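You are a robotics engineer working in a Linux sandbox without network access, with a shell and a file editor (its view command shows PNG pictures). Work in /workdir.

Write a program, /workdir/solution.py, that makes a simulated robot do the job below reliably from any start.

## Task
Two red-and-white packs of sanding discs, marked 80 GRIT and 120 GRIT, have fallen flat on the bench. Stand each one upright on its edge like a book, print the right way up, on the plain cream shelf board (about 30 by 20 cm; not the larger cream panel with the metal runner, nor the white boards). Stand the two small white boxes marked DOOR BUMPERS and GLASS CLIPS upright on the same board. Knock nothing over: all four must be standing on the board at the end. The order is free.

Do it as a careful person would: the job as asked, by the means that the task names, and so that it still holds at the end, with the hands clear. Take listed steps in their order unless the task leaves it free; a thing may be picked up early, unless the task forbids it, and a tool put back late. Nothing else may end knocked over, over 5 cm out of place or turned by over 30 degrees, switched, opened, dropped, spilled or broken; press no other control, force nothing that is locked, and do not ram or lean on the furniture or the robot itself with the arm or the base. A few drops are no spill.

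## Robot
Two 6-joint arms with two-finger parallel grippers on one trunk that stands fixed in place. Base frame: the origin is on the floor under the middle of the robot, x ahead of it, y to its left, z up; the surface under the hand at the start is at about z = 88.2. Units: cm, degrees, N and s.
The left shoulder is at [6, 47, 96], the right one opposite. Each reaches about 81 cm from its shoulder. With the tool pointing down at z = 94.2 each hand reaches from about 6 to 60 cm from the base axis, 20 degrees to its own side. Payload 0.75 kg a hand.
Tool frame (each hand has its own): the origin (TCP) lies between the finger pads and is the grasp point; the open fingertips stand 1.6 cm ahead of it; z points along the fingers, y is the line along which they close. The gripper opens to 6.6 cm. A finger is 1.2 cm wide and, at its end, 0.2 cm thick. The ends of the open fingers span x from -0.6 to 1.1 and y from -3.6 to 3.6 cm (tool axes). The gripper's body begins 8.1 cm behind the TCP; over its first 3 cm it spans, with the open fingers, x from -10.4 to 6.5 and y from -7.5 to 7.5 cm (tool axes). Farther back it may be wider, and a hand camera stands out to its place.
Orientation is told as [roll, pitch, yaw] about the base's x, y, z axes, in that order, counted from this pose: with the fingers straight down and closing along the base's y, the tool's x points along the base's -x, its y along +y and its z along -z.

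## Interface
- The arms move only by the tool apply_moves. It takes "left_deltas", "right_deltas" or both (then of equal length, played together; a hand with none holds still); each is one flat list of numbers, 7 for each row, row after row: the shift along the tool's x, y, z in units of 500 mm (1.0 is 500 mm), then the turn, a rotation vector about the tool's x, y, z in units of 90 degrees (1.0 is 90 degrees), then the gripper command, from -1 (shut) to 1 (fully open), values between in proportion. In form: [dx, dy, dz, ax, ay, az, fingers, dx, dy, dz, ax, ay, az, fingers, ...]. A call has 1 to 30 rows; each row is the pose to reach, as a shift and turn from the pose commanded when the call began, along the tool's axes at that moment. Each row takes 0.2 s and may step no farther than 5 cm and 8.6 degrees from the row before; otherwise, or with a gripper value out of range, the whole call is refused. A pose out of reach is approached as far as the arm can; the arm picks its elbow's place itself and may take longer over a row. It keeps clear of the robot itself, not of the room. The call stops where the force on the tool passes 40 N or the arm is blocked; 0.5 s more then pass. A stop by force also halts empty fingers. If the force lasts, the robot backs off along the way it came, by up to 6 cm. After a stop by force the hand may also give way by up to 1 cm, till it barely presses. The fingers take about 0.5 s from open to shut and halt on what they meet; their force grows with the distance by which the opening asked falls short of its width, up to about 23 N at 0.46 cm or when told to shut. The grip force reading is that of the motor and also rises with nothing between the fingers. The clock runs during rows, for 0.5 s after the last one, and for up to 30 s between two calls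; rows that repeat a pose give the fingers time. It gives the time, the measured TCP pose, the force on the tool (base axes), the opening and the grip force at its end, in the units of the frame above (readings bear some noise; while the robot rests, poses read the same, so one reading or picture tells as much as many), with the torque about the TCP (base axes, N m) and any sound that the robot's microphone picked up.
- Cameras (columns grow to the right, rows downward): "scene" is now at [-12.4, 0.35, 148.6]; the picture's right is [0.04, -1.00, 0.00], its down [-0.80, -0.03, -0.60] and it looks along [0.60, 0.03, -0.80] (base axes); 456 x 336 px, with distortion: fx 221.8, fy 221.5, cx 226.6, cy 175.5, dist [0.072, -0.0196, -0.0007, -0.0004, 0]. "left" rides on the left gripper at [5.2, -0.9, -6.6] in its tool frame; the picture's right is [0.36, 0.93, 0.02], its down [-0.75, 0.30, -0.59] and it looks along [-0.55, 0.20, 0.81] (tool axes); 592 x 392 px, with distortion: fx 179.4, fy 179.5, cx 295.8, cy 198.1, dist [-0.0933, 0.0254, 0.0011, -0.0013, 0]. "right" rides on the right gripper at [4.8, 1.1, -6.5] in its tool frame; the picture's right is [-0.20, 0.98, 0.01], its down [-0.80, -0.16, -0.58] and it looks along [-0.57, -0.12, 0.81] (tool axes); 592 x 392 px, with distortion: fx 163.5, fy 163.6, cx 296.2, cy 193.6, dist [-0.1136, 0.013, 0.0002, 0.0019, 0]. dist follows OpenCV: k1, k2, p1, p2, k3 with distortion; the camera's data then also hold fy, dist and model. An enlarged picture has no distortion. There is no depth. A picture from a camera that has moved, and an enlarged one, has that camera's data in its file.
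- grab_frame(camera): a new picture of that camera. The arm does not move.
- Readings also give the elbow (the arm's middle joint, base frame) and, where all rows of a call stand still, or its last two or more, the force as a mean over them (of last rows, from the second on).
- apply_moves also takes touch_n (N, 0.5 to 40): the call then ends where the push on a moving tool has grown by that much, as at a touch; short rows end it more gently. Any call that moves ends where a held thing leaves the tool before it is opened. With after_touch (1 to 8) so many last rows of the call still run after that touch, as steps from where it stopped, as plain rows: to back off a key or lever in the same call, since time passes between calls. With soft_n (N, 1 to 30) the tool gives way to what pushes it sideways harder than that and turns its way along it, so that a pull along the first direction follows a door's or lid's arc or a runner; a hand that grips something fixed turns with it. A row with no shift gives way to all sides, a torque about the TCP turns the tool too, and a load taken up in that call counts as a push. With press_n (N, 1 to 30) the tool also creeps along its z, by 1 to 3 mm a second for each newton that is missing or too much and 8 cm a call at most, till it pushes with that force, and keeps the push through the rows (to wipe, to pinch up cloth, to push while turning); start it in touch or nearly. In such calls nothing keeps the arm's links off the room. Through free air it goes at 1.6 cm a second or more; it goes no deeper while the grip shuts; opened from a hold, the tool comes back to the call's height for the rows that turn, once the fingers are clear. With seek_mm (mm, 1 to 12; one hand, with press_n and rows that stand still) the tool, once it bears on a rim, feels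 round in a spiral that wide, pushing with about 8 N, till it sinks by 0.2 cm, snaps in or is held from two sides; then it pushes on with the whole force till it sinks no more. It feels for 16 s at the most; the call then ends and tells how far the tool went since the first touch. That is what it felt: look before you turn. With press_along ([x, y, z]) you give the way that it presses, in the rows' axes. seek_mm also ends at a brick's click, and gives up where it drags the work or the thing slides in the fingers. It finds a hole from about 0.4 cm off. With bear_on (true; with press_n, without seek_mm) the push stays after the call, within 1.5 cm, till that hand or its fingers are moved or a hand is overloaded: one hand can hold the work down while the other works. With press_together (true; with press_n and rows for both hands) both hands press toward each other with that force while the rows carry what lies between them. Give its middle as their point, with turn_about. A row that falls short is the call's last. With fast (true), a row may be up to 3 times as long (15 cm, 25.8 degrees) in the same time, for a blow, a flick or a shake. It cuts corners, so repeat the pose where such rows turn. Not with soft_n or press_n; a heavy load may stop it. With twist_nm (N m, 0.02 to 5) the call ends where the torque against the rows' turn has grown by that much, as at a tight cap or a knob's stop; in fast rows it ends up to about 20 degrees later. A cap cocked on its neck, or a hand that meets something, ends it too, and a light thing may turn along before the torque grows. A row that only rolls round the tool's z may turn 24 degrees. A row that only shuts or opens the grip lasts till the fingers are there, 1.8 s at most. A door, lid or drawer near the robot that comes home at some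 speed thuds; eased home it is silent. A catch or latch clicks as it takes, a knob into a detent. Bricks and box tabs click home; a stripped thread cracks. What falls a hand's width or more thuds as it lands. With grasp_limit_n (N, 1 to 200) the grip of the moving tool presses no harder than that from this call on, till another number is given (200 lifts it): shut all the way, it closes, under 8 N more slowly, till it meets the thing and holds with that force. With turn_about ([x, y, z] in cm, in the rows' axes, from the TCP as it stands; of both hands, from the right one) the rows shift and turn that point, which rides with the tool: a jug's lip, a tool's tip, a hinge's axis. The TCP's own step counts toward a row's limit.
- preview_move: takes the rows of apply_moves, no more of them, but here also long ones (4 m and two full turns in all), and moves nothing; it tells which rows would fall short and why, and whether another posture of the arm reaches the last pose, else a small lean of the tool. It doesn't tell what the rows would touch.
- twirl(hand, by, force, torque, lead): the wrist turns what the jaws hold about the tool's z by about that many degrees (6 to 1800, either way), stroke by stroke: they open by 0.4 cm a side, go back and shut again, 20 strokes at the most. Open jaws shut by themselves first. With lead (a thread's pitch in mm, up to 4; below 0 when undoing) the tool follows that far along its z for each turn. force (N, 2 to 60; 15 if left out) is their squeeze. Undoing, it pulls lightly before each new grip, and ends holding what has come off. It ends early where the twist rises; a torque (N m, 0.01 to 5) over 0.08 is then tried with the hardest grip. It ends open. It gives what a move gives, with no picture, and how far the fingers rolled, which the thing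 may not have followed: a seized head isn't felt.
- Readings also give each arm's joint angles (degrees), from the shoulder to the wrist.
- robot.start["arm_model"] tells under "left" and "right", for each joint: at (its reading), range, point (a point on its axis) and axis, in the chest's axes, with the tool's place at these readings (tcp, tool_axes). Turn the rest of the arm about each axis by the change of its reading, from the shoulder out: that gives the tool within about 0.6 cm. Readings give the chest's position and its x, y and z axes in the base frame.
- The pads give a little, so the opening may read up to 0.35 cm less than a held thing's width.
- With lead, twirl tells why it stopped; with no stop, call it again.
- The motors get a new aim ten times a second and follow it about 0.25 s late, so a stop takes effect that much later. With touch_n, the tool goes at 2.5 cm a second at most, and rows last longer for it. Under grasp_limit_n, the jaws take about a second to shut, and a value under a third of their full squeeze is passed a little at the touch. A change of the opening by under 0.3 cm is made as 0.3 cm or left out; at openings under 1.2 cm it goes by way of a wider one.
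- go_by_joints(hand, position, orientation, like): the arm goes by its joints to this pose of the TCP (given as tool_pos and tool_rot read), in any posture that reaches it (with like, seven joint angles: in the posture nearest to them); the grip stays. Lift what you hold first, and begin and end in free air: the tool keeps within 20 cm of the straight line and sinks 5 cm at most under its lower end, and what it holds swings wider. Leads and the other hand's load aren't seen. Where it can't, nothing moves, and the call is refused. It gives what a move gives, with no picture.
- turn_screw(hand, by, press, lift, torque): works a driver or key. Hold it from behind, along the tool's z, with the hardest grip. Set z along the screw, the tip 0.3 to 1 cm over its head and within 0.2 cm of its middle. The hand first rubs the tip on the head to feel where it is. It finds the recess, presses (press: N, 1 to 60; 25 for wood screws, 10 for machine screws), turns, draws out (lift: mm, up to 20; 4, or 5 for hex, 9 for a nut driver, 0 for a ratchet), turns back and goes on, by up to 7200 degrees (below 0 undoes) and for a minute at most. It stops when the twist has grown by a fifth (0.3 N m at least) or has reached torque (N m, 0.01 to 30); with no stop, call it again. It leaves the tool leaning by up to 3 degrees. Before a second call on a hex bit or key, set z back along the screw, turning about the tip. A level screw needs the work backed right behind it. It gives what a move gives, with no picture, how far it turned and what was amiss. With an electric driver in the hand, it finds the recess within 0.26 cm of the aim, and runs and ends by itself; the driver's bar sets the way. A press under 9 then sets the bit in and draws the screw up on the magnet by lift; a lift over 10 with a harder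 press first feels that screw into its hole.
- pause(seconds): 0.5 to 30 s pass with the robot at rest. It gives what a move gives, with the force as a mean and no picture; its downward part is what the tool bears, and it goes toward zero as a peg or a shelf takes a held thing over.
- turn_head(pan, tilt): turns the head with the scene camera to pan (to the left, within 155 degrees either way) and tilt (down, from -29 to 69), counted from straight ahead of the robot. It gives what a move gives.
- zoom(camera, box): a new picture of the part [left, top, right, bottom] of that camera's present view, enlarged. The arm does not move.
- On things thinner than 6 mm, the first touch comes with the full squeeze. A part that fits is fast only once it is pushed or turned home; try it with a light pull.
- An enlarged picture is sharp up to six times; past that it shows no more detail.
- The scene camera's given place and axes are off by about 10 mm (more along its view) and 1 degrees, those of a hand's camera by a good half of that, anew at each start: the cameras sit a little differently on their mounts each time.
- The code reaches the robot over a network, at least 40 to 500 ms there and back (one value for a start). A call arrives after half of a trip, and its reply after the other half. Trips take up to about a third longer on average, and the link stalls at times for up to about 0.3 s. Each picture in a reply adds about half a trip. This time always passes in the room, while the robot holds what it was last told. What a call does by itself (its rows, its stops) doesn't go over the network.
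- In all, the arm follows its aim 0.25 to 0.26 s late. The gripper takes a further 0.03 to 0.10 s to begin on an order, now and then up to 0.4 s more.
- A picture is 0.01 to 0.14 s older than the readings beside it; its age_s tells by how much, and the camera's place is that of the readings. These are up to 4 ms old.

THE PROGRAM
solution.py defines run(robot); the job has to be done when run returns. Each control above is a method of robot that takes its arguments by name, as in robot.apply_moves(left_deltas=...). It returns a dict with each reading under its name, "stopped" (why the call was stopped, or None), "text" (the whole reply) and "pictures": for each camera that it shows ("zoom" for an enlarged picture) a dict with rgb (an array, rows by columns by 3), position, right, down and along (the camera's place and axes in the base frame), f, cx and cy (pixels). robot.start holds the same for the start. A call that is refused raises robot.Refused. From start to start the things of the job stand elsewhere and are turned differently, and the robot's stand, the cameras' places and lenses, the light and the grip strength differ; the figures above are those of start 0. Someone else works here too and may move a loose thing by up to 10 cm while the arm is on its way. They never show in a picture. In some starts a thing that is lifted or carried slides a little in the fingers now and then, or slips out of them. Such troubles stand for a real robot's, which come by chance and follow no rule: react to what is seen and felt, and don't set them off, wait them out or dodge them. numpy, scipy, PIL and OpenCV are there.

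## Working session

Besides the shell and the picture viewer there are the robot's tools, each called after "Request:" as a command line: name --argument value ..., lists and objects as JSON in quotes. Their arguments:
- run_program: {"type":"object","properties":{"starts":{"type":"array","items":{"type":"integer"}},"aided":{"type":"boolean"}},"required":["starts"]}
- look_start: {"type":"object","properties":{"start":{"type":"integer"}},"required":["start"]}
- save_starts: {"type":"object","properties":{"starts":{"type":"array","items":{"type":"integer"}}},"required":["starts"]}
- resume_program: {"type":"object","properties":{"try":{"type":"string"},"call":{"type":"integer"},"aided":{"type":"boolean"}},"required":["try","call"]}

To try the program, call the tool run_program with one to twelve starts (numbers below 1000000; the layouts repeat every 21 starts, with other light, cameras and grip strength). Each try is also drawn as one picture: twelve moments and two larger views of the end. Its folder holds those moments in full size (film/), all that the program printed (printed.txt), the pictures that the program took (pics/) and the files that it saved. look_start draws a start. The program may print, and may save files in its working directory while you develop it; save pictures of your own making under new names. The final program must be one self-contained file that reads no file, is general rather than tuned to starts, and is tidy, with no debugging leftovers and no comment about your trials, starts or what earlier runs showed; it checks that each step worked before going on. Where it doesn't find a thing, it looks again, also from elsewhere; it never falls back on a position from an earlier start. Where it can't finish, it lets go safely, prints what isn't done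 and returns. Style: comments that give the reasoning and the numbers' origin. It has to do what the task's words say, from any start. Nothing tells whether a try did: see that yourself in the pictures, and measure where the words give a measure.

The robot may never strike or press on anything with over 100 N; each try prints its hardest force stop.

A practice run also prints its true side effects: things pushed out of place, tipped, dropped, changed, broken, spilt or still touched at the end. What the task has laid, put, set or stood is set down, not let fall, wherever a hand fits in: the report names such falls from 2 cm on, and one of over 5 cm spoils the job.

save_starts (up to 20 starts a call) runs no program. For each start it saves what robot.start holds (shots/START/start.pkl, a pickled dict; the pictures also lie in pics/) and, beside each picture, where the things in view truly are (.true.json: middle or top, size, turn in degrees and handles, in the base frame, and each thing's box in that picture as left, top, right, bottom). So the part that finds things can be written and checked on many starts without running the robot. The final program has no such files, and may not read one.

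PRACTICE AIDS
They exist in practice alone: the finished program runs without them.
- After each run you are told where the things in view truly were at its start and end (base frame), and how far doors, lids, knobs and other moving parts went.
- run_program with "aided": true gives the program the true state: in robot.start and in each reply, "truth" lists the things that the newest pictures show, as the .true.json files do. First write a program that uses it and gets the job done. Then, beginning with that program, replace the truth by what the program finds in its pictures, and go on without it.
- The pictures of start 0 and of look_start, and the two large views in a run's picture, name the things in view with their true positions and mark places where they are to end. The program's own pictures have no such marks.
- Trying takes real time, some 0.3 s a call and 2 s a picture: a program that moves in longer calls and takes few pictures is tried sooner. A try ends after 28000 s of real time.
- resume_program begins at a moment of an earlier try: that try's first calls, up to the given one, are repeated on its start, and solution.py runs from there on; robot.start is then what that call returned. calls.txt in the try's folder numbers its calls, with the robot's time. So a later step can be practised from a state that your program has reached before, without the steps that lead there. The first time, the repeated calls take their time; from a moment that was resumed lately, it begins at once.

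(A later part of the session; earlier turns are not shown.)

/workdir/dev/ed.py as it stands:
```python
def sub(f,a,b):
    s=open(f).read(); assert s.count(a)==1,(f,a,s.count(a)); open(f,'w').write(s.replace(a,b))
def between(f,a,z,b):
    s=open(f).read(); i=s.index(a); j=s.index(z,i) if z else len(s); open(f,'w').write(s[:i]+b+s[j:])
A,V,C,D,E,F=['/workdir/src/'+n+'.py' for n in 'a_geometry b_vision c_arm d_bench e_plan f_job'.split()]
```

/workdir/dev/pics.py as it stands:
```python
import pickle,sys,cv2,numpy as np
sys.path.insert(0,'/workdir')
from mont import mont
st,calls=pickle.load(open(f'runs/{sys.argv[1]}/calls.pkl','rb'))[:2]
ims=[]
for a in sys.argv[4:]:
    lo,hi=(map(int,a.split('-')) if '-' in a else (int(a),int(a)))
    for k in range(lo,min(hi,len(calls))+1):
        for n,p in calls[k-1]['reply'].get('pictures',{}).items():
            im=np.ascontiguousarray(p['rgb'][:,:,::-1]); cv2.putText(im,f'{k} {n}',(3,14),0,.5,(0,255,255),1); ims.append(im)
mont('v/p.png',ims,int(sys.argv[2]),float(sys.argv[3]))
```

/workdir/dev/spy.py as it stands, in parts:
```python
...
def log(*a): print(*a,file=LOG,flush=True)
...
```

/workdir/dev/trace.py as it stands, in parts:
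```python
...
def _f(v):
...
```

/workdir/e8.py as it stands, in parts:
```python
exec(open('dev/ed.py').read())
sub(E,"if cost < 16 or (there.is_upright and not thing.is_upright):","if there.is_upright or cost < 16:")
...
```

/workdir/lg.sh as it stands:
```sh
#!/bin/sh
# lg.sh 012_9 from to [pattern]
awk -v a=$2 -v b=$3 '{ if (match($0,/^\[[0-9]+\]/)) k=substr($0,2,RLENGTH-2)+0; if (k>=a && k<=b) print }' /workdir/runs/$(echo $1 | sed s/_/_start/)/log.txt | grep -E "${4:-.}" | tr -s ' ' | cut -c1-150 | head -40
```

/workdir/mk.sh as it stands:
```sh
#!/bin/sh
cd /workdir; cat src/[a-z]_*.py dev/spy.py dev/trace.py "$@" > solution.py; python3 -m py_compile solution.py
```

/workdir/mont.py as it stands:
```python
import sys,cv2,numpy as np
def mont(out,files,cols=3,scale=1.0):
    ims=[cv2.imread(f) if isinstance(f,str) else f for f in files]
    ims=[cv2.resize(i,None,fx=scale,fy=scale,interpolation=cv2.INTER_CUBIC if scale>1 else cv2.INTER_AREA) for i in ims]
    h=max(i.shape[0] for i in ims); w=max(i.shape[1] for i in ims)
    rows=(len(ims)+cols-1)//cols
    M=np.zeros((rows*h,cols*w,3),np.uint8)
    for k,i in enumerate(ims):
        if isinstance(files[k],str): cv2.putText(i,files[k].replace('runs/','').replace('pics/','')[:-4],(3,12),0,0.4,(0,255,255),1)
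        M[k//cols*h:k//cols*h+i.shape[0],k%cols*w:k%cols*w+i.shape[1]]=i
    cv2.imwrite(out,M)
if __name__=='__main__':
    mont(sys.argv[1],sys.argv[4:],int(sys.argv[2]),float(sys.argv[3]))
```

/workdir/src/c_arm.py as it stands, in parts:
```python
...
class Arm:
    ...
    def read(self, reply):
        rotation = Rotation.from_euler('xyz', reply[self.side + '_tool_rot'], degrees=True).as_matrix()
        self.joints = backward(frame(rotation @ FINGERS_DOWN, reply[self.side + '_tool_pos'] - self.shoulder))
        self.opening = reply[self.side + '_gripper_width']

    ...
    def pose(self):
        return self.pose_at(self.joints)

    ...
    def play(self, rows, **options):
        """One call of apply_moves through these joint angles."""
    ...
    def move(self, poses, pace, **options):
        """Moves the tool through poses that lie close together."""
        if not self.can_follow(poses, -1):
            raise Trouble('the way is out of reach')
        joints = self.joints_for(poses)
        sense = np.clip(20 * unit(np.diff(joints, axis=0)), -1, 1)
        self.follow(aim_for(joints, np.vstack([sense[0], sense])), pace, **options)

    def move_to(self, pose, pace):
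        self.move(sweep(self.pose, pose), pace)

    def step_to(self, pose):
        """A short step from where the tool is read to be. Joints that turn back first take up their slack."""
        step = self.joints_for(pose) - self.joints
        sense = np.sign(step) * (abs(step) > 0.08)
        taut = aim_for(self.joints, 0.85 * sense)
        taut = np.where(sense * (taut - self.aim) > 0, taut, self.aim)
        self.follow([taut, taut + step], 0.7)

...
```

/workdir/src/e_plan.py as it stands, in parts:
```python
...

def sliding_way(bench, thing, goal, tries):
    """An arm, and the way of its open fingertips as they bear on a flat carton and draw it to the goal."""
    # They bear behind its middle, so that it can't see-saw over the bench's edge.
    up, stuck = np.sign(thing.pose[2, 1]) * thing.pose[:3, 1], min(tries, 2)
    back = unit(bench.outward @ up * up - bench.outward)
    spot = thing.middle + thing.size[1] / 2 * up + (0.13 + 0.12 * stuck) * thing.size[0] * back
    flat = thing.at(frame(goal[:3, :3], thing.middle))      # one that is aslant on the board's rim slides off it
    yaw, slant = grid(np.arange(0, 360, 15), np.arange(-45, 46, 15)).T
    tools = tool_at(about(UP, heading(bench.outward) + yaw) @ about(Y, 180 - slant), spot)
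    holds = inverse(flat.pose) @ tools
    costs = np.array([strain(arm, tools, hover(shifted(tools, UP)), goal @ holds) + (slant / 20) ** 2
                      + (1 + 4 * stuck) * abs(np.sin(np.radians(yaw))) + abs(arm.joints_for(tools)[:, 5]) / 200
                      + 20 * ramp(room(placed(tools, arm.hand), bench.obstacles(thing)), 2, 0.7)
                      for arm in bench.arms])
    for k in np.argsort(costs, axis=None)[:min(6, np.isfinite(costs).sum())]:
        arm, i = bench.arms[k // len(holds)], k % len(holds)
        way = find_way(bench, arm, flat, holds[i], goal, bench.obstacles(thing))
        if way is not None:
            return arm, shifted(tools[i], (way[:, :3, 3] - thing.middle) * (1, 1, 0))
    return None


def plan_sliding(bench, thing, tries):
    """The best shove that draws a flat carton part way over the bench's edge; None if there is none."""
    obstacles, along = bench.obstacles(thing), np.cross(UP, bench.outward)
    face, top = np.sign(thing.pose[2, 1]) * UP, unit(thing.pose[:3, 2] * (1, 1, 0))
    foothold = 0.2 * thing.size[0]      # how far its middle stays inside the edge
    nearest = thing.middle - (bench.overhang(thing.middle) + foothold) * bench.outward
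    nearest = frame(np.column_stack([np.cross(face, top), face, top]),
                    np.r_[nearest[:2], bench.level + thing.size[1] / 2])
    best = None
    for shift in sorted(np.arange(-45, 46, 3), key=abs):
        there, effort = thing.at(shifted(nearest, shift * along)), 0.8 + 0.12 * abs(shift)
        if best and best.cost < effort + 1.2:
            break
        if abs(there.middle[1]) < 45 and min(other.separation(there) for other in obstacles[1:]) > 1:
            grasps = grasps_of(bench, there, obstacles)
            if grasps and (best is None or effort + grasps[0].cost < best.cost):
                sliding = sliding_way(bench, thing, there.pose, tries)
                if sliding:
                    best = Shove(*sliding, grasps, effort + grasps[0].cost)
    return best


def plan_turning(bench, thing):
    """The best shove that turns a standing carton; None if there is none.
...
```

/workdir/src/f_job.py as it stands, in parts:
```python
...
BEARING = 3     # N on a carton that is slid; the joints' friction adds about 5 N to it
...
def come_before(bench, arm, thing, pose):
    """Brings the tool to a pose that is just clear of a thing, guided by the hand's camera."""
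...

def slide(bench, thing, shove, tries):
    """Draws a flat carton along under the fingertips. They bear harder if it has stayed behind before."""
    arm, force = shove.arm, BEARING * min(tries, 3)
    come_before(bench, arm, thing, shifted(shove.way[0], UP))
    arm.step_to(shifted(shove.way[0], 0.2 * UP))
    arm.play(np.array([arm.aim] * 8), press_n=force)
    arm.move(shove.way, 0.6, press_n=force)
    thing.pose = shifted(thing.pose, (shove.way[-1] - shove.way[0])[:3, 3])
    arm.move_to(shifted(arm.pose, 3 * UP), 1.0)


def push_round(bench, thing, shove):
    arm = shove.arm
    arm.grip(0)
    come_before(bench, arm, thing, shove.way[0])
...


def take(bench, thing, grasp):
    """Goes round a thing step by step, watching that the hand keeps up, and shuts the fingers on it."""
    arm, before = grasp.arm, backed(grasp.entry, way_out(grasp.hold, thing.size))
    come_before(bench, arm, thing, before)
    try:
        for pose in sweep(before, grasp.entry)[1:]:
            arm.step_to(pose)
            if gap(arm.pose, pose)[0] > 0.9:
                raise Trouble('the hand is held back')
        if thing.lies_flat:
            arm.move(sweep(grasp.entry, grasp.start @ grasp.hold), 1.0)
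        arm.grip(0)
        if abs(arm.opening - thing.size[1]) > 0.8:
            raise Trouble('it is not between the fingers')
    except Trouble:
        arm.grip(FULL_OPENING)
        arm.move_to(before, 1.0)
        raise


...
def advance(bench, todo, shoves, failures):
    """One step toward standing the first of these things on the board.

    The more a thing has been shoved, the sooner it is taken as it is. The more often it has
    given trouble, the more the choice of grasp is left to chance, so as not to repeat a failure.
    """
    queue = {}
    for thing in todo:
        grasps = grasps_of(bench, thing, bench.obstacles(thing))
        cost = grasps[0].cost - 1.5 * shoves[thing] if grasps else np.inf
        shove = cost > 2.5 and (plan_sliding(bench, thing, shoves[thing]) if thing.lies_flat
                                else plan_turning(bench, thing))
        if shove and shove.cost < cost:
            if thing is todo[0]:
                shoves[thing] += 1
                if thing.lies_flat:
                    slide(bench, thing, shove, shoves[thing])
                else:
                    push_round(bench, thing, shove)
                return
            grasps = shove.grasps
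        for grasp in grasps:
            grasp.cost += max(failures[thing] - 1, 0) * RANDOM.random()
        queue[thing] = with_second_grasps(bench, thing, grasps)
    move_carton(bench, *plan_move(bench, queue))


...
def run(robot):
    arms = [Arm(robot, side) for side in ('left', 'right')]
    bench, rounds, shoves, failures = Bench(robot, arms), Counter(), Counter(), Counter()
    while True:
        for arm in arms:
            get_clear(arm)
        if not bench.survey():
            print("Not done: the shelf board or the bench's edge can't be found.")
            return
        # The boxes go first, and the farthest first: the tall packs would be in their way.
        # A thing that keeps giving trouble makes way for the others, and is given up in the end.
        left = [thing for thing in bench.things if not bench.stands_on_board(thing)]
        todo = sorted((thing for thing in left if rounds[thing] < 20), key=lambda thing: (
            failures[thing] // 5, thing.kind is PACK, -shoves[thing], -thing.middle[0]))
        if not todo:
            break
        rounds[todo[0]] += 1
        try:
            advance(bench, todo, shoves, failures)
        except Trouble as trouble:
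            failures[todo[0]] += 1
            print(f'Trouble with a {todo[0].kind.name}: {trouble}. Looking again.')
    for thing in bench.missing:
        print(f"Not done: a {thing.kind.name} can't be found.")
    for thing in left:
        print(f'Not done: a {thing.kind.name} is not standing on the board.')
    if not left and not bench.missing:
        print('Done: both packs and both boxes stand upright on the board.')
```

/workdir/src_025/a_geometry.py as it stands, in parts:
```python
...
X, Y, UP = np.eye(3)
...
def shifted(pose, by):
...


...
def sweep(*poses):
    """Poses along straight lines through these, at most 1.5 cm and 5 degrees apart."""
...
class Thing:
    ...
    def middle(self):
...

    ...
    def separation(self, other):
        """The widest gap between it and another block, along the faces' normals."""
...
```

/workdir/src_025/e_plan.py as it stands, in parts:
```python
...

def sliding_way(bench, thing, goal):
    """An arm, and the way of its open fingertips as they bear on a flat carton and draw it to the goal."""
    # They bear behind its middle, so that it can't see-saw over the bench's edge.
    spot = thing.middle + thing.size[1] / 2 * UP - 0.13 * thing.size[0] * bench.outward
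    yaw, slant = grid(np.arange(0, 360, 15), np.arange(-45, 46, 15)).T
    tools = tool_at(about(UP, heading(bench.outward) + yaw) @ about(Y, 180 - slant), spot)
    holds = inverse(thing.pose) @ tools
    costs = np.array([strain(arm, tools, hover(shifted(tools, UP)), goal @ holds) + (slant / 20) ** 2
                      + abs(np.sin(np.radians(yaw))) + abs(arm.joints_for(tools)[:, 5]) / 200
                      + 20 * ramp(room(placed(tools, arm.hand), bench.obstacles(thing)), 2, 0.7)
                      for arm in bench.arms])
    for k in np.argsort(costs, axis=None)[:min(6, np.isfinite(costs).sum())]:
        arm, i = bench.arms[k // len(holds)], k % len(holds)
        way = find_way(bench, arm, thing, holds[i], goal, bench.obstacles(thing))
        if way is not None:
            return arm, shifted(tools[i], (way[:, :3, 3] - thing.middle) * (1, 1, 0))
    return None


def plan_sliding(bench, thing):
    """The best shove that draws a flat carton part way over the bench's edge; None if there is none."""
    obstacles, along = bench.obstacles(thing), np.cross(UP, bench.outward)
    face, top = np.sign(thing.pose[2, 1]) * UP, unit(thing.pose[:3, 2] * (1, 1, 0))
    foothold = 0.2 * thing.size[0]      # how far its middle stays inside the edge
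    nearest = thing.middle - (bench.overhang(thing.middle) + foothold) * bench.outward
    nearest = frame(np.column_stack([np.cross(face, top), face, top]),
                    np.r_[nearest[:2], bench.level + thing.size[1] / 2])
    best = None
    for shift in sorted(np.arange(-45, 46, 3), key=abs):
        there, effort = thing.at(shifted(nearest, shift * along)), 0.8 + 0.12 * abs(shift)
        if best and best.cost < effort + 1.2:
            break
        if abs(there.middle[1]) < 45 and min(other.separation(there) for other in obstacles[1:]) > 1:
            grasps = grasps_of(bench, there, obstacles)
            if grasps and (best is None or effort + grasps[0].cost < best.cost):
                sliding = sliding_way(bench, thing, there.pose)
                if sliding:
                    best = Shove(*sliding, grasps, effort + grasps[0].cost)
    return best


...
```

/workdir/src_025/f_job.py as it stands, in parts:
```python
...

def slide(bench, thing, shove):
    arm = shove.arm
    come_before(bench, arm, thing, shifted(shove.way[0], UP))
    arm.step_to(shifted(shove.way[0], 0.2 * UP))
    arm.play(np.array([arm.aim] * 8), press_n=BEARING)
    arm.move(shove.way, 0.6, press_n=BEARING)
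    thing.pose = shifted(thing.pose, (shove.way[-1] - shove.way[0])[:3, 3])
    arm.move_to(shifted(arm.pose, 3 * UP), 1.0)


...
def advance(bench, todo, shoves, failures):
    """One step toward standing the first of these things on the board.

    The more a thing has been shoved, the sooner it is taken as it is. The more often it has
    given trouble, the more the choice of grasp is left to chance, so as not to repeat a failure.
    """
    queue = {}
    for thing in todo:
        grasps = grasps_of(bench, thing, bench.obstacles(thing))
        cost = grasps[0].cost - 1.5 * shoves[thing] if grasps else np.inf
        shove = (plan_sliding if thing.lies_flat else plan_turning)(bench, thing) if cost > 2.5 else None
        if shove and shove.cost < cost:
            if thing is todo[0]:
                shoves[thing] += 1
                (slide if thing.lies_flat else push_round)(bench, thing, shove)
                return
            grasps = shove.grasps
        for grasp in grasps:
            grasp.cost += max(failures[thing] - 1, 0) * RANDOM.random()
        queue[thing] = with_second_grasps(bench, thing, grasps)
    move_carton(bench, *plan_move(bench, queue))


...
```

```bash
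cd /workdir && cat > e1.py <<'EOF'
exec(open('dev/ed.py').read())
sub(E,'''    up, stuck = np.sign(thing.pose[2, 1]) * thing.pose[:3, 1], min(tries, 2)
''','''    up = np.sign(thing.pose[2, 1]) * thing.pose[:3, 1]
''')
sub(E,"(0.13 + 0.12 * stuck) * thing.size[0] * back","0.13 * thing.size[0] * back")
sub(E,"+ (1 + 4 * stuck) * abs(np.sin(np.radians(yaw))) + abs(","+ abs(np.sin(np.radians(yaw))) + abs(")
sub(E,'def sliding_way(bench, thing, goal, tries):','def sliding_way(bench, thing, goal):')
sub(E,'sliding_way(bench, thing, there.pose, tries)','sliding_way(bench, thing, there.pose)')
sub(E,'''            break
        if abs(there.middle[1]) < 45''','''            break
        # While it is aslant on the board's rim, its leading edge can catch at the bench's edge.
        # One that has stayed behind like that is rather drawn to where it has room to lie flat first.
        if bench.board.separation(thing) < 0.3 and bench.board.separation(there) < 0.4 * thing.size[0]:
            effort += 2 * tries
        if abs(there.middle[1]) < 45''')
EOF
python3 e1.py; ./mk.sh dev/resume.py && echo ok
```

```text
ok
```

Request:
resume_program --try "023_start2102" --call 97

```text
start 2102: the program ran to its end; ended at 1078 s after 495 calls; force stops 0; side effects: kit box tipped; picture: runs/029_start2102/film.png
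truly, at the start (base frame, cm): sanding disc pack middle [36.6, 20.0, 89.5], turned -89.0 degrees; adjustable shelf middle [51.8, -9.9, 89.0], turned -86.0 degrees; sanding disc pack middle [41.6, -34.6, 89.5], turned -84.0 degrees; hardware kit box middle [56.9, -33.8, 93.6], turned -155.0 degrees; hardware kit box middle [69.5, 13.5, 93.6], turned 13.0 degrees
truly, at the end (base frame, cm): sanding disc pack middle [46.4, -5.6, 96.4], turned -85.0 degrees; adjustable shelf middle [51.9, -9.9, 89.0], turned -86.0 degrees; sanding disc pack middle [52.8, -20.7, 96.4], turned 4.0 degrees; hardware kit box middle [37.9, -5.3, 91.6], turned -176.0 degrees; hardware kit box middle [54.5, 1.0, 95.4], turned 4.0 degrees; carpenter pencil middle [32.3, 72.0, 88.4], turned 96.0 degrees; bar pull middle [38.3, 72.7, 88.6], turned -84.0 degrees; cordless drill middle [71.4, 50.8, 101.7], turned 2.0 degrees; cordless drill trigger middle [68.5, 50.7, 102.9], slid to -0.0 (shut 0.0, open 0.8); battery pack middle [66.9, 50.7, 90.6], turned 2.0 degrees; cabinet knob middle [65.6, -61.5, 89.5], turned -131.0 degrees; battery pack middle [60.0, 85.0, 103.1], turned -164.0 degrees
truly, parts that move: cordless drill direction switch turns from -25 (shut) to 25 (open) degrees: -25 at the start, -25 to -25 on the way, -25 at the end; front hinge plate screw slides from 0 (shut) to 12 (open) mm: 0 at the start, 0 to 0 on the way, 0 at the end; hinge mounting plate slides from 0 (shut) to 12 (open) mm: -0 at the start, -0 to -0 on the way, -0 at the end; back hinge plate screw slides from 0 (shut) to 12 (open) mm: 0 at the start, 0 to 0 on the way, 0 at the end; cordless drill trigger slides from 0 (shut) to 8 (open) mm: -0 at the start, -0 to -0 on the way, -0 at the end; impact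 driver trigger slides from 0 (shut) to 8 (open) mm: -0 at the start, -0 to -0 on the way, -0 at the end; sander switch turns from -25 (shut) to 25 (open) degrees: -25 at the start, -25 to -25 on the way, -25 at the end; left runner screw slides from 0 (shut) to 12 (open) mm: 12 at the start, 12 to 12 on the way, 12 at the end
Not done: a small box is not standing on the board.
```

```bash
cd /workdir && ./lg.sh 029_2102 0 900 '> slide|> take|TROUBLE' | cut -c1-130 | head -36
```

```text
[11] > slide <small [38.79 -3.06 91.76] yaw -175.7 up [-0.26 0.97 0. ]> <right [-2.88 -0.35 0. ] cost 5.3> 1
[28] > slide <small [38.05 -3.15 91.76] yaw -175.5 up [-0.26 0.97 0. ]> <right [-2.14 -0.26 0. ] cost 7.3> 2
[48] > slide <small [38. -3.22 91.76] yaw -175.4 up [-0.26 0.97 0. ]> <right [-2.08 -0.25 0. ] cost 9.3> 3
[68] > slide <small [38.01 -3.29 91.76] yaw -175.4 up [-0.25 0.97 0. ]> <right [-2.08 -0.25 0. ] cost 11.3> 4
[86] > slide <small [37.98 -3.29 91.76] yaw -175.2 up [-0.25 0.97 0. ]> <right [-2.05 -0.25 0. ] cost 13.3> 5
[104] > slide <small [38.01 -3.52 91.76] yaw -175.4 up [-0.25 0.97 0. ]> <right [-2.05 -0.25 0. ] cost 15.3> 6
[123] > slide <small [38.03 -3.59 91.76] yaw -175.4 up [-0.25 0.97 0. ]> <right [-2.06 -0.25 0. ] cost 17.3> 7
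[141] > slide <small [38.04 -3.58 91.76] yaw -175.5 up [-0.25 0.97 0. ]> <right [-2.07 -0.25 0. ] cost 19.3> 8
[158] > slide <small [38.06 -3.78 91.76] yaw -175.3 up [-0.25 0.97 0. ]> <right [-2.07 -0.25 0. ] cost 21.3> 9
[176] > slide <small [38.06 -3.83 91.76] yaw -175.4 up [-0.25 0.97 0. ]> <right [-2.06 -0.25 0. ] cost 23.3> 10
[194] > slide <small [38.06 -3.83 91.76] yaw -175.3 up [-0.25 0.97 0. ]> <right [-2.06 -0.25 0. ] cost 25.3> 11
[212] > slide <small [38.07 -3.86 91.76] yaw -175.3 up [-0.25 0.97 0. ]> <right [-2.07 -0.25 0. ] cost 27.3> 12
[232] > slide <small [38.08 -3.91 91.76] yaw -175.4 up [-0.25 0.97 0. ]> <right [-2.07 -0.25 0. ] cost 29.3> 13
[250] > slide <small [38.13 -3.9 91.76] yaw -175.5 up [-0.25 0.97 0. ]> <right [-2.12 -0.26 0. ] cost 31.3> 14
[267] > slide <small [38.07 -3.95 91.76] yaw -175.3 up [-0.24 0.97 0. ]> <right [-2.06 -0.25 0. ] cost 33.3> 15
[286] > slide <small [38.08 -3.98 91.76] yaw -175.5 up [-0.24 0.97 0. ]> <right [-2.07 -0.25 0. ] cost 35.3> 16
[303] > slide <small [38.08 -3.99 91.76] yaw -175.5 up [-0.24 0.97 0. ]> <right [-2.07 -0.25 0. ] cost 37.3> 17
[321] > slide <small [38.09 -4.03 91.76] yaw -175.4 up [-0.24 0.97 -0. ]> <right [-2.07 -0.25 0. ] cost 39.3> 18
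[341] > slide <small [38.09 -4.09 91.76] yaw -175.5 up [-0.24 0.97 -0. ]> <right [-2.07 -0.25 0. ] cost 41.3> 19
[358] > slide <small [38.09 -4.07 91.76] yaw -175.4 up [-0.24 0.97 -0. ]> <right [-2.07 -0.25 0. ] cost 43.3> 20
[377] > slide <pack [ 42.28 -33.53 89.44] yaw -83.2 up [ 0. 1. -0.]> <right [-1.95 -0.24 0. ] cost 2.2> 1
[397] > take <pack [ 40.82 -33.66 89.44] yaw -82.7 up [ 0. 1. -0.]> <right slant 35 tip [0. 4.15] pitch 12 cost 2.6>
[434] > slide <pack [36.81 21.19 89.46] yaw -88.7 up [ 0. 1. -0.]> <left [-3.09 -0.37 0. ] cost 2.2> 1
[451] > take <pack [34.44 20.9 89.46] yaw -88.8 up [ 0. 1. -0.]> <right slant -42 tip [0. 4.17] pitch 19 cost 3.3>
```

```bash
cd /workdir && cat > e1.py <<'EOF'
exec(open('dev/ed.py').read())
sub(F,"            failures[thing] // 5, thing.kind","            (failures[thing] + shoves[thing]) // 5, thing.kind")
EOF
python3 e1.py; ./mk.sh dev/resume.py && echo ok
```

```text
ok
```

Request:
resume_program --try "023_start2102" --call 97

```text
start 2102: the program ran to its end; ended at 654 s after 283 calls; force stops 0; side effects: kit box tipped; picture: runs/030_start2102/film.png
truly, at the start (base frame, cm): sanding disc pack middle [36.6, 20.0, 89.5], turned -89.0 degrees; adjustable shelf middle [51.8, -9.9, 89.0], turned -86.0 degrees; sanding disc pack middle [41.6, -34.6, 89.5], turned -84.0 degrees; hardware kit box middle [56.9, -33.8, 93.6], turned -155.0 degrees; hardware kit box middle [69.5, 13.5, 93.6], turned 13.0 degrees
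truly, at the end (base frame, cm): sanding disc pack middle [53.6, -13.1, 96.4], turned 169.0 degrees; adjustable shelf middle [51.8, -9.5, 89.0], turned -87.0 degrees; sanding disc pack middle [54.9, -21.3, 96.4], turned 3.0 degrees; hardware kit box middle [35.6, 12.4, 93.6], turned -160.0 degrees; hardware kit box middle [54.7, 1.3, 95.4], turned 3.0 degrees; carpenter pencil middle [32.3, 72.0, 88.4], turned 96.0 degrees; cordless drill direction switch middle [64.3, 50.5, 111.2], turned to -25.0 degrees (shut -25.0, open 25.0); bar pull middle [38.3, 72.7, 88.6], turned -84.0 degrees; cordless drill middle [71.4, 50.8, 101.7], turned 2.0 degrees; battery pack middle [66.9, 50.7, 90.6], turned 2.0 degrees; cabinet knob middle [65.6, -61.5, 89.5], turned -131.0 degrees; battery pack middle [60.0, 85.0, 103.1], turned -164.0 degrees
truly, parts that move: cordless drill direction switch turns from -25 (shut) to 25 (open) degrees: -25 at the start, -25 to -25 on the way, -25 at the end; front hinge plate screw slides from 0 (shut) to 12 (open) mm: 0 at the start, 0 to 0 on the way, 0 at the end; hinge mounting plate slides from 0 (shut) to 12 (open) mm: -0 at the start, -0 to -0 on the way, -0 at the end; back hinge plate screw slides from 0 (shut) to 12 (open) mm: 0 at the start, 0 to 0 on the way, 0 at the end; cordless drill trigger slides from 0 (shut) to 8 (open) mm: -0 at the start, -0 to -0 on the way, -0 at the end; impact driver trigger slides from 0 (shut) to 8 (open) mm: -0 at the start, -0 to -0 on the way, -0 at the end; sander switch turns from -25 (shut) to 25 (open) degrees: -25 at the start, -25 to -25 on the way, -25 at the end; drawer runner rail slides from 0 (shut) to 12 (open) mm: -0 at the start, -0 to -0 on the way, -0 at the end
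Not done: a small box can't be found.
```

```bash
cd /workdir && ./lg.sh 030_2102 100 900 '> slide|> take|TROUBLE' | cut -c1-130 | head -26
```

```text
[100] > slide <pack [ 42.26 -33.52 89.46] yaw -83.1 up [ 0. 1. -0.]> <right [-1.93 -0.23 0. ] cost 2.2> 1
[118] > take <pack [ 40.94 -33.67 89.46] yaw -82.8 up [ 0. 1. -0.]> <right slant 35 tip [0. 4.15] pitch 12 cost 2.6>
[160] > slide <pack [36.81 21.2 89.46] yaw -88.6 up [ 0. 1. -0.]> <left [-3.09 -0.37 0. ] cost 2.2> 1
[177] > take <pack [34.19 20.8 89.46] yaw -88.6 up [ 0. 1. -0.]> <right slant -49 tip [0. 4.17] pitch 19 cost 4.0>
[219] > slide <small [38.09 -3.53 91.67] yaw -175.9 up [-0.23 0.97 -0.01]> <left [-4.65 20.59 0. ] cost 8.3> 6
```

```bash
cd /workdir && ./lg.sh 030_2102 219 300 | cut -c1-130 | head -26; ls runs/030_start2102/pics | grep png | tail -45 | tr '\n' ' '
```

```text
[219] fit_near scene small look_at/follow support 0.86 [-0. -0.05 0.01] [-0.2 -0. -0.2]
[219] > slide <small [38.09 -3.53 91.67] yaw -175.9 up [-0.23 0.97 -0.01]> <left [-4.65 20.59 0. ] cost 8.3> 6
[221] fit_near hand small sight/g support 0.94 [ 0.15 0.19 -0.33] [-0.7 -0.6 0.1]
[222] fit_near scene small look_at/sight support 0.90 [-0.29 0.06 0.39] [-0.1 -0.3 0.4]
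[223] move [-0.09 0.06 0.18] [-0.1 0.3 -0. ] F [1.7, -4.8, 6.9] w 6.58 q [-59. 32. 67. 6. 53. -7.]
[224] fit_near hand small sight/g support 0.98 [ 0.11 -0.08 0.05] [0.2 0.1 0.1]
[225] fit_near scene small look_at/sight support 0.97 [-0.14 0.04 0.2 ] [0.4 0.1 0.3]
[226] step_to [-0.02 0.03 -0.05] [-0.1 0.2 0.1] F [-12.8, 20.3, -4.2] w 6.58 z 96.86
[227] step_to [ 0.08 -0.27 0.65] [-0.6 -1. -0.6] F [-1.4, 3.8, 4.5] w 6.55 z 96.76
[230] move [ 0.12 0.31 -3.79] [ 0. -0.1 0.4] F [9.2, -11.3, -0.7] w 6.58 q [-46. 1. 123. -5. 28. 13.]
[231] move [ 0.24 0.3 -3.74] [ 0.4 -0.3 0.4] F [-0.2, 0.7, -11.5] w 6.58 q [-46. 2. 124. -4. 26. 13.]
[234] fit_near scene shelf look_at/follow support 0.95 [-0.02 0.34 -0. ] [ 0. 0. -1.1]
[235] fit_near scene pack look_at/follow support 0.96 [-0.12 0.32 0. ] [ 0. -0.1 -1. ]
[236] fit_near scene pack look_at/follow support 0.93 [-0.27 0.31 0. ] [ 0. -0. -1.2]
[237] fit_near scene small look_at/follow support 0.99 [ 0.18 0.3 -0. ] [-0. -0. -1.1]
[238] fit_near scene small look_at/follow support 0.00 [ 0.09 -0.85 -0. ] [-0. -0. -1.8]
[247] find False
[256] find False
[265] find False
[274] find False
[283] find False
real 748.0237238407135 cpu 124.785648377
372_zoom.png 373_zoom.png 374_zoom.png 375_zoom.png 376_zoom.png 378_scene.png 379_zoom.png 380_zoom.png 381_zoom.png 382_zoom.png 383_zoom.png 384_zoom.png 385_zoom.png 387_scene.png 388_zoom.png 389_zoom.png 390_zoom.png 391_zoom.png 392_zoom.png 393_zoom.png 394_zoom.png 396_scene.png 397_zoom.png 398_zoom.png 399_zoom.png 400_zoom.png 401_zoom.png 402_zoom.png 403_zoom.png 405_scene.png 406_zoom.png 407_zoom.png 408_zoom.png 409_zoom.png 410_zoom.png 411_zoom.png 412_zoom.png 414_scene.png 415_zoom.png 416_zoom.png 417_zoom.png 418_zoom.png 419_zoom.png 420_zoom.png 421_zoom.png 
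```

```bash
cd /workdir && python3 dev/pics.py 030_start2102 3 1 363 364 379 2>&1 | tail -2
```

```text
    h=max(i.shape[0] for i in ims); w=max(i.shape[1] for i in ims)
ValueError: max() iterable argument is empty
```

View /workdir/v/p.png

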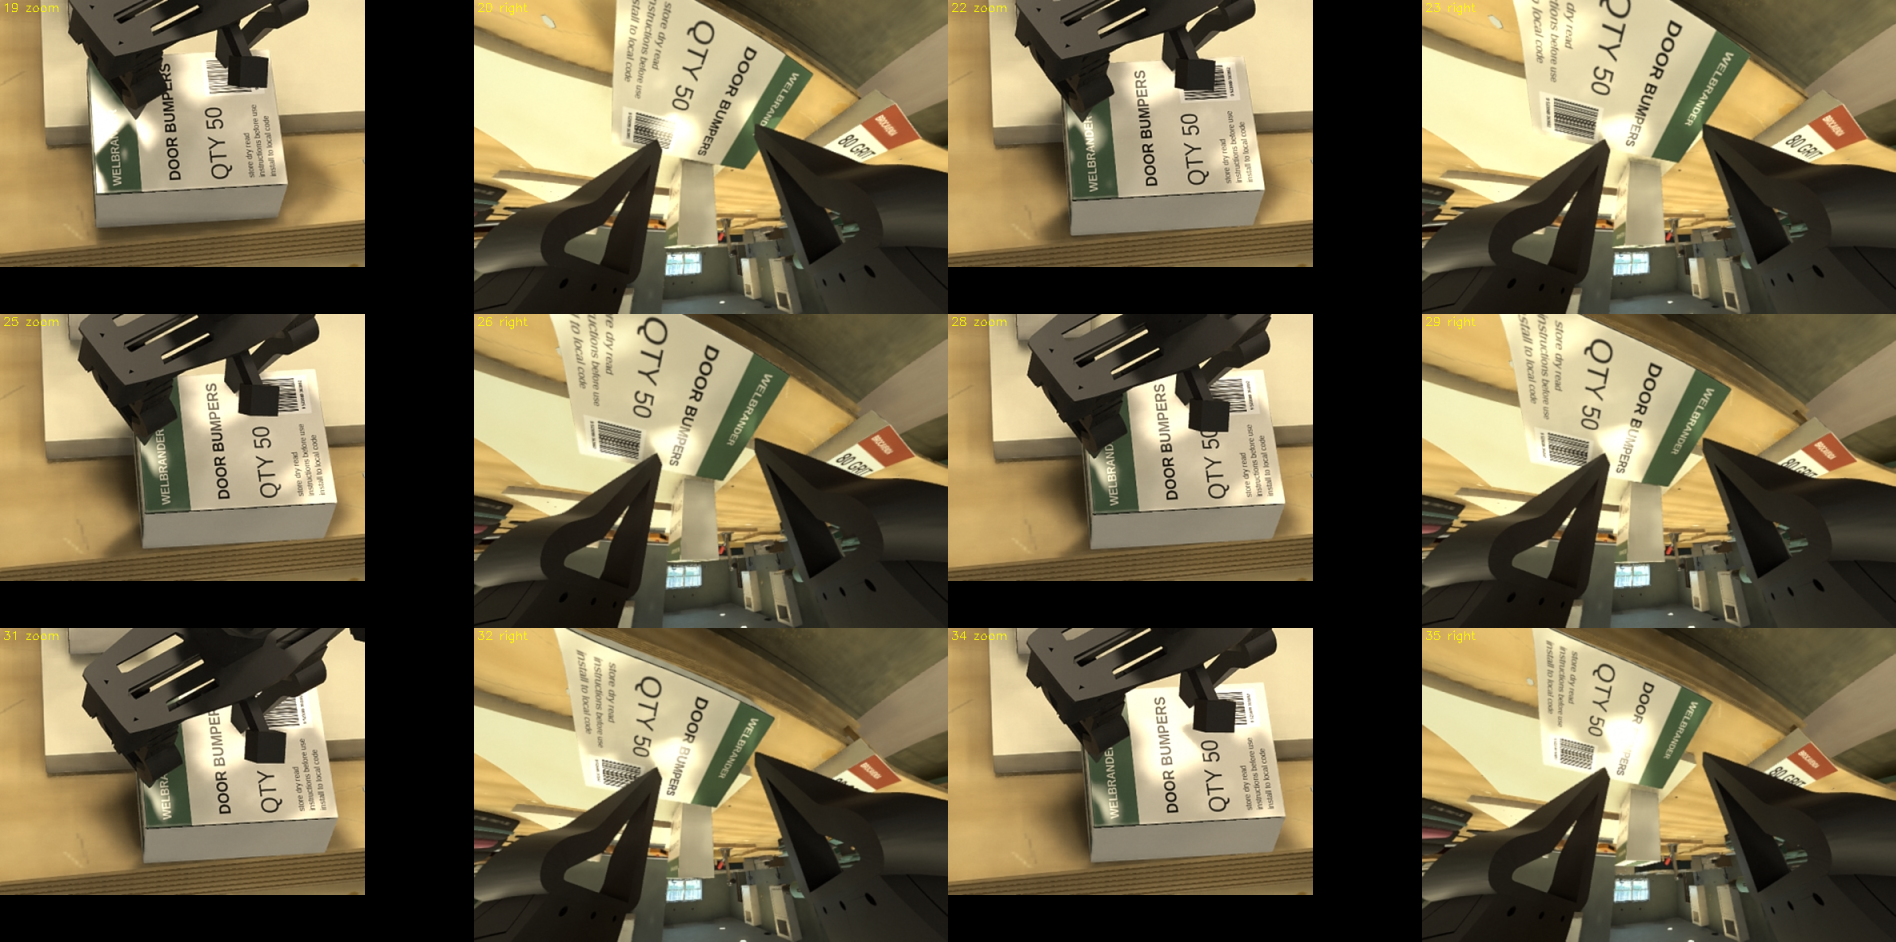

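View /workdir/runs/030_start2102/pics/379_zoom.png

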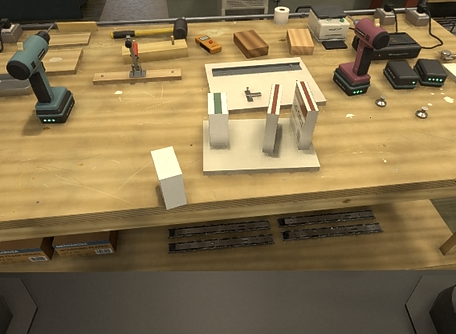

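```bash
cd /workdir && cat > e1.py <<'EOF'
exec(open('dev/ed.py').read())
between(E,"        # While it is aslant on the board's rim, its leading","        if abs(there.middle[1]) < 45",'')
sub(E,'def plan_sliding(bench, thing, tries):','def plan_sliding(bench, thing):')
sub(F,'''        shove = cost > 2.5 and (plan_sliding(bench, thing, shoves[thing]) if thing.lies_flat
                                else plan_turning(bench, thing))
''','''        shove = (plan_sliding if thing.lies_flat else plan_turning)(bench, thing) if cost > 2.5 else None
''')
sub(F,'''def slide(bench, thing, shove, tries):
    """Draws a flat carton along under the fingertips. They bear harder if it has stayed behind before."""
    arm, force = shove.arm, BEARING * min(tries, 3)
''','''def slide(bench, thing, shove):
    arm = shove.arm
''')
sub(F,"* 8), press_n=force)","* 8), press_n=BEARING)")
sub(F,"0.6, press_n=force)","0.6, press_n=BEARING)")
sub(F,'''                if thing.lies_flat:
                    slide(bench, thing, shove, shoves[thing])
                else:
                    push_round(bench, thing, shove)
''','''                (slide if thing.lies_flat else push_round)(bench, thing, shove)
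''')
EOF
python3 e1.py; cat > dev/exp4.py <<'EOF'
_n=[0]
def slide(bench, thing, shove):
    _n[0]+=1; log('> slide',_f(thing),_f(shove))
    if _n[0]>2: raise SystemExit
    arm = shove.arm
    come_before(bench, arm, thing, shifted(shove.way[0], UP))
    arm.step_to(shifted(shove.way[0], 0.2 * UP))
    arm.play(np.array([arm.aim] * 8), press_n=BEARING)
    way=shove.way if _n[0]==1 else sweep(shove.way[0],shifted(shove.way[0],-2*bench.outward),shove.way[-1])
    arm.move(way, 2.5, press_n=BEARING)
    thing.pose = shifted(thing.pose, (shove.way[-1] - shove.way[0])[:3, 3])
    arm.move_to(shifted(arm.pose, 3 * UP), 1.0)
_run=run
def run(robot):
    try: _run(robot)
    except SystemExit: pass
EOF
./mk.sh dev/resume.py dev/exp4.py && echo ok
```

```text
ok
```

Request:
resume_program --try "023_start2102" --call 97

```text
start 2102: the program ran to its end; ended at 237 s after 48 calls; force stops 0; side effects: kit box tipped; picture: runs/031_start2102/film.png
truly, at the start (base frame, cm): sanding disc pack middle [36.6, 20.0, 89.5], turned -89.0 degrees; adjustable shelf middle [51.8, -9.9, 89.0], turned -86.0 degrees; sanding disc pack middle [41.6, -34.6, 89.5], turned -84.0 degrees; hardware kit box middle [56.9, -33.8, 93.6], turned -155.0 degrees; hardware kit box middle [69.5, 13.5, 93.6], turned 13.0 degrees
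truly, at the end (base frame, cm): sanding disc pack middle [36.6, 20.0, 89.5], turned -89.0 degrees; adjustable shelf middle [51.9, -9.9, 89.0], turned -86.0 degrees; sanding disc pack middle [41.6, -34.6, 89.5], turned -84.0 degrees; hardware kit box middle [37.8, -4.3, 91.6], turned -176.0 degrees; hardware kit box middle [54.5, 1.0, 95.4], turned 4.0 degrees; cordless drill direction switch middle [64.3, 50.5, 111.2], turned to -25.0 degrees (shut -25.0, open 25.0); carpenter pencil middle [32.3, 72.0, 88.4], turned 96.0 degrees; bar pull middle [38.3, 72.7, 88.6], turned -84.0 degrees; cordless drill middle [71.4, 50.8, 101.7], turned 2.0 degrees; battery pack middle [66.9, 50.7, 90.6], turned 2.0 degrees; battery pack middle [60.0, 85.0, 103.1], turned -164.0 degrees; cabinet knob middle [65.6, -61.5, 89.5], turned -131.0 degrees
truly, parts that move: cordless drill direction switch turns from -25 (shut) to 25 (open) degrees: -25 at the start, -25 to -25 on the way, -25 at the end; front hinge plate screw slides from 0 (shut) to 12 (open) mm: 0 at the start, 0 to 0 on the way, 0 at the end; hinge mounting plate slides from 0 (shut) to 12 (open) mm: -0 at the start, -0 to -0 on the way, -0 at the end; back hinge plate screw slides from 0 (shut) to 12 (open) mm: 0 at the start, 0 to 0 on the way, 0 at the end; cordless drill trigger slides from 0 (shut) to 8 (open) mm: -0 at the start, -0 to -0 on the way, -0 at the end
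```

```bash
cd /workdir && ./lg.sh 031_2102 0 900 '> slide|> take|TROUBLE' | cut -c1-130 | head -16
```

```text
> slide <small [38.79 -3.06 91.76] yaw -175.7 up [-0.26 0.97 0. ]> <right [-2.88 -0.35 0. ] cost 5.3>
> slide <small [38.04 -3.18 91.76] yaw -175.5 up [-0.26 0.97 0. ]> <right [-2.12 -0.26 0. ] cost 5.3>
> slide <small [37.97 -3.16 91.76] yaw -175.2 up [-0.26 0.97 0. ]> <right [-2.05 -0.25 0. ] cost 5.3>
```

```bash
cd /workdir && diff -r src_025 src | grep '^[<>]' | cut -c1-140; ./mk.sh && echo built
```

```text
<         self.sightings.append((self.joints, true_pose))
>         self.sightings = self.sightings[-7:] + [(self.joints, true_pose)]       # so a false one doesn't last
<         self.missing += [thing for thing in self.things if not self.follow(thing)]
>         self.missing += [thing for thing in self.things if not (self.follow(thing) and self.can_rest(thing))]
<     def expect_at_rest(self, thing):
<         """Takes a carton that has left the fingers to rest where it was, on the face that was lowest."""
>     def settled(self, thing):
>         """The pose in which a carton would rest where it is, on the face that is lowest."""
<         thing.pose = self.at_rest(spot[None], rest, thing.size)[0]
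>         return self.at_rest(spot[None], rest, thing.size)[0]
> 
>     def can_rest(self, thing):
>         """Whether its height and tilt suit its place. On the board, aslant and on the bench look much alike."""
>         cm, degrees = gap(thing.pose, self.settled(thing))
>         return cm < 0.9 and degrees < 6
<     spot = thing.middle + thing.size[1] / 2 * UP - 0.13 * thing.size[0] * bench.outward
>     up = np.sign(thing.pose[2, 1]) * thing.pose[:3, 1]
>     back = unit(bench.outward @ up * up - bench.outward)
>     spot = thing.middle + thing.size[1] / 2 * up + 0.13 * thing.size[0] * back
>     flat = thing.at(frame(goal[:3, :3], thing.middle))      # one that is aslant on the board's rim slides off it
<     holds = inverse(thing.pose) @ tools
>     holds = inverse(flat.pose) @ tools
<         way = find_way(bench, arm, thing, holds[i], goal, bench.obstacles(thing))
>         way = find_way(bench, arm, flat, holds[i], goal, bench.obstacles(thing))
<         arm.move_to(hover(pose), 1.5)
<     arm.move_to(pose, 1.5)
>     arm.move(sweep(arm.pose, hover(pose), pose), 1.5)       # the arm's error is made good before it comes near
<         bench.expect_at_rest(thing)
>         thing.pose = bench.settled(thing)
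<             failures[thing] // 5, thing.kind is PACK, -shoves[thing], -thing.middle[0]))
>             (failures[thing] + shoves[thing]) // 5, thing.kind is PACK, -shoves[thing], -thing.middle[0]))
built
```

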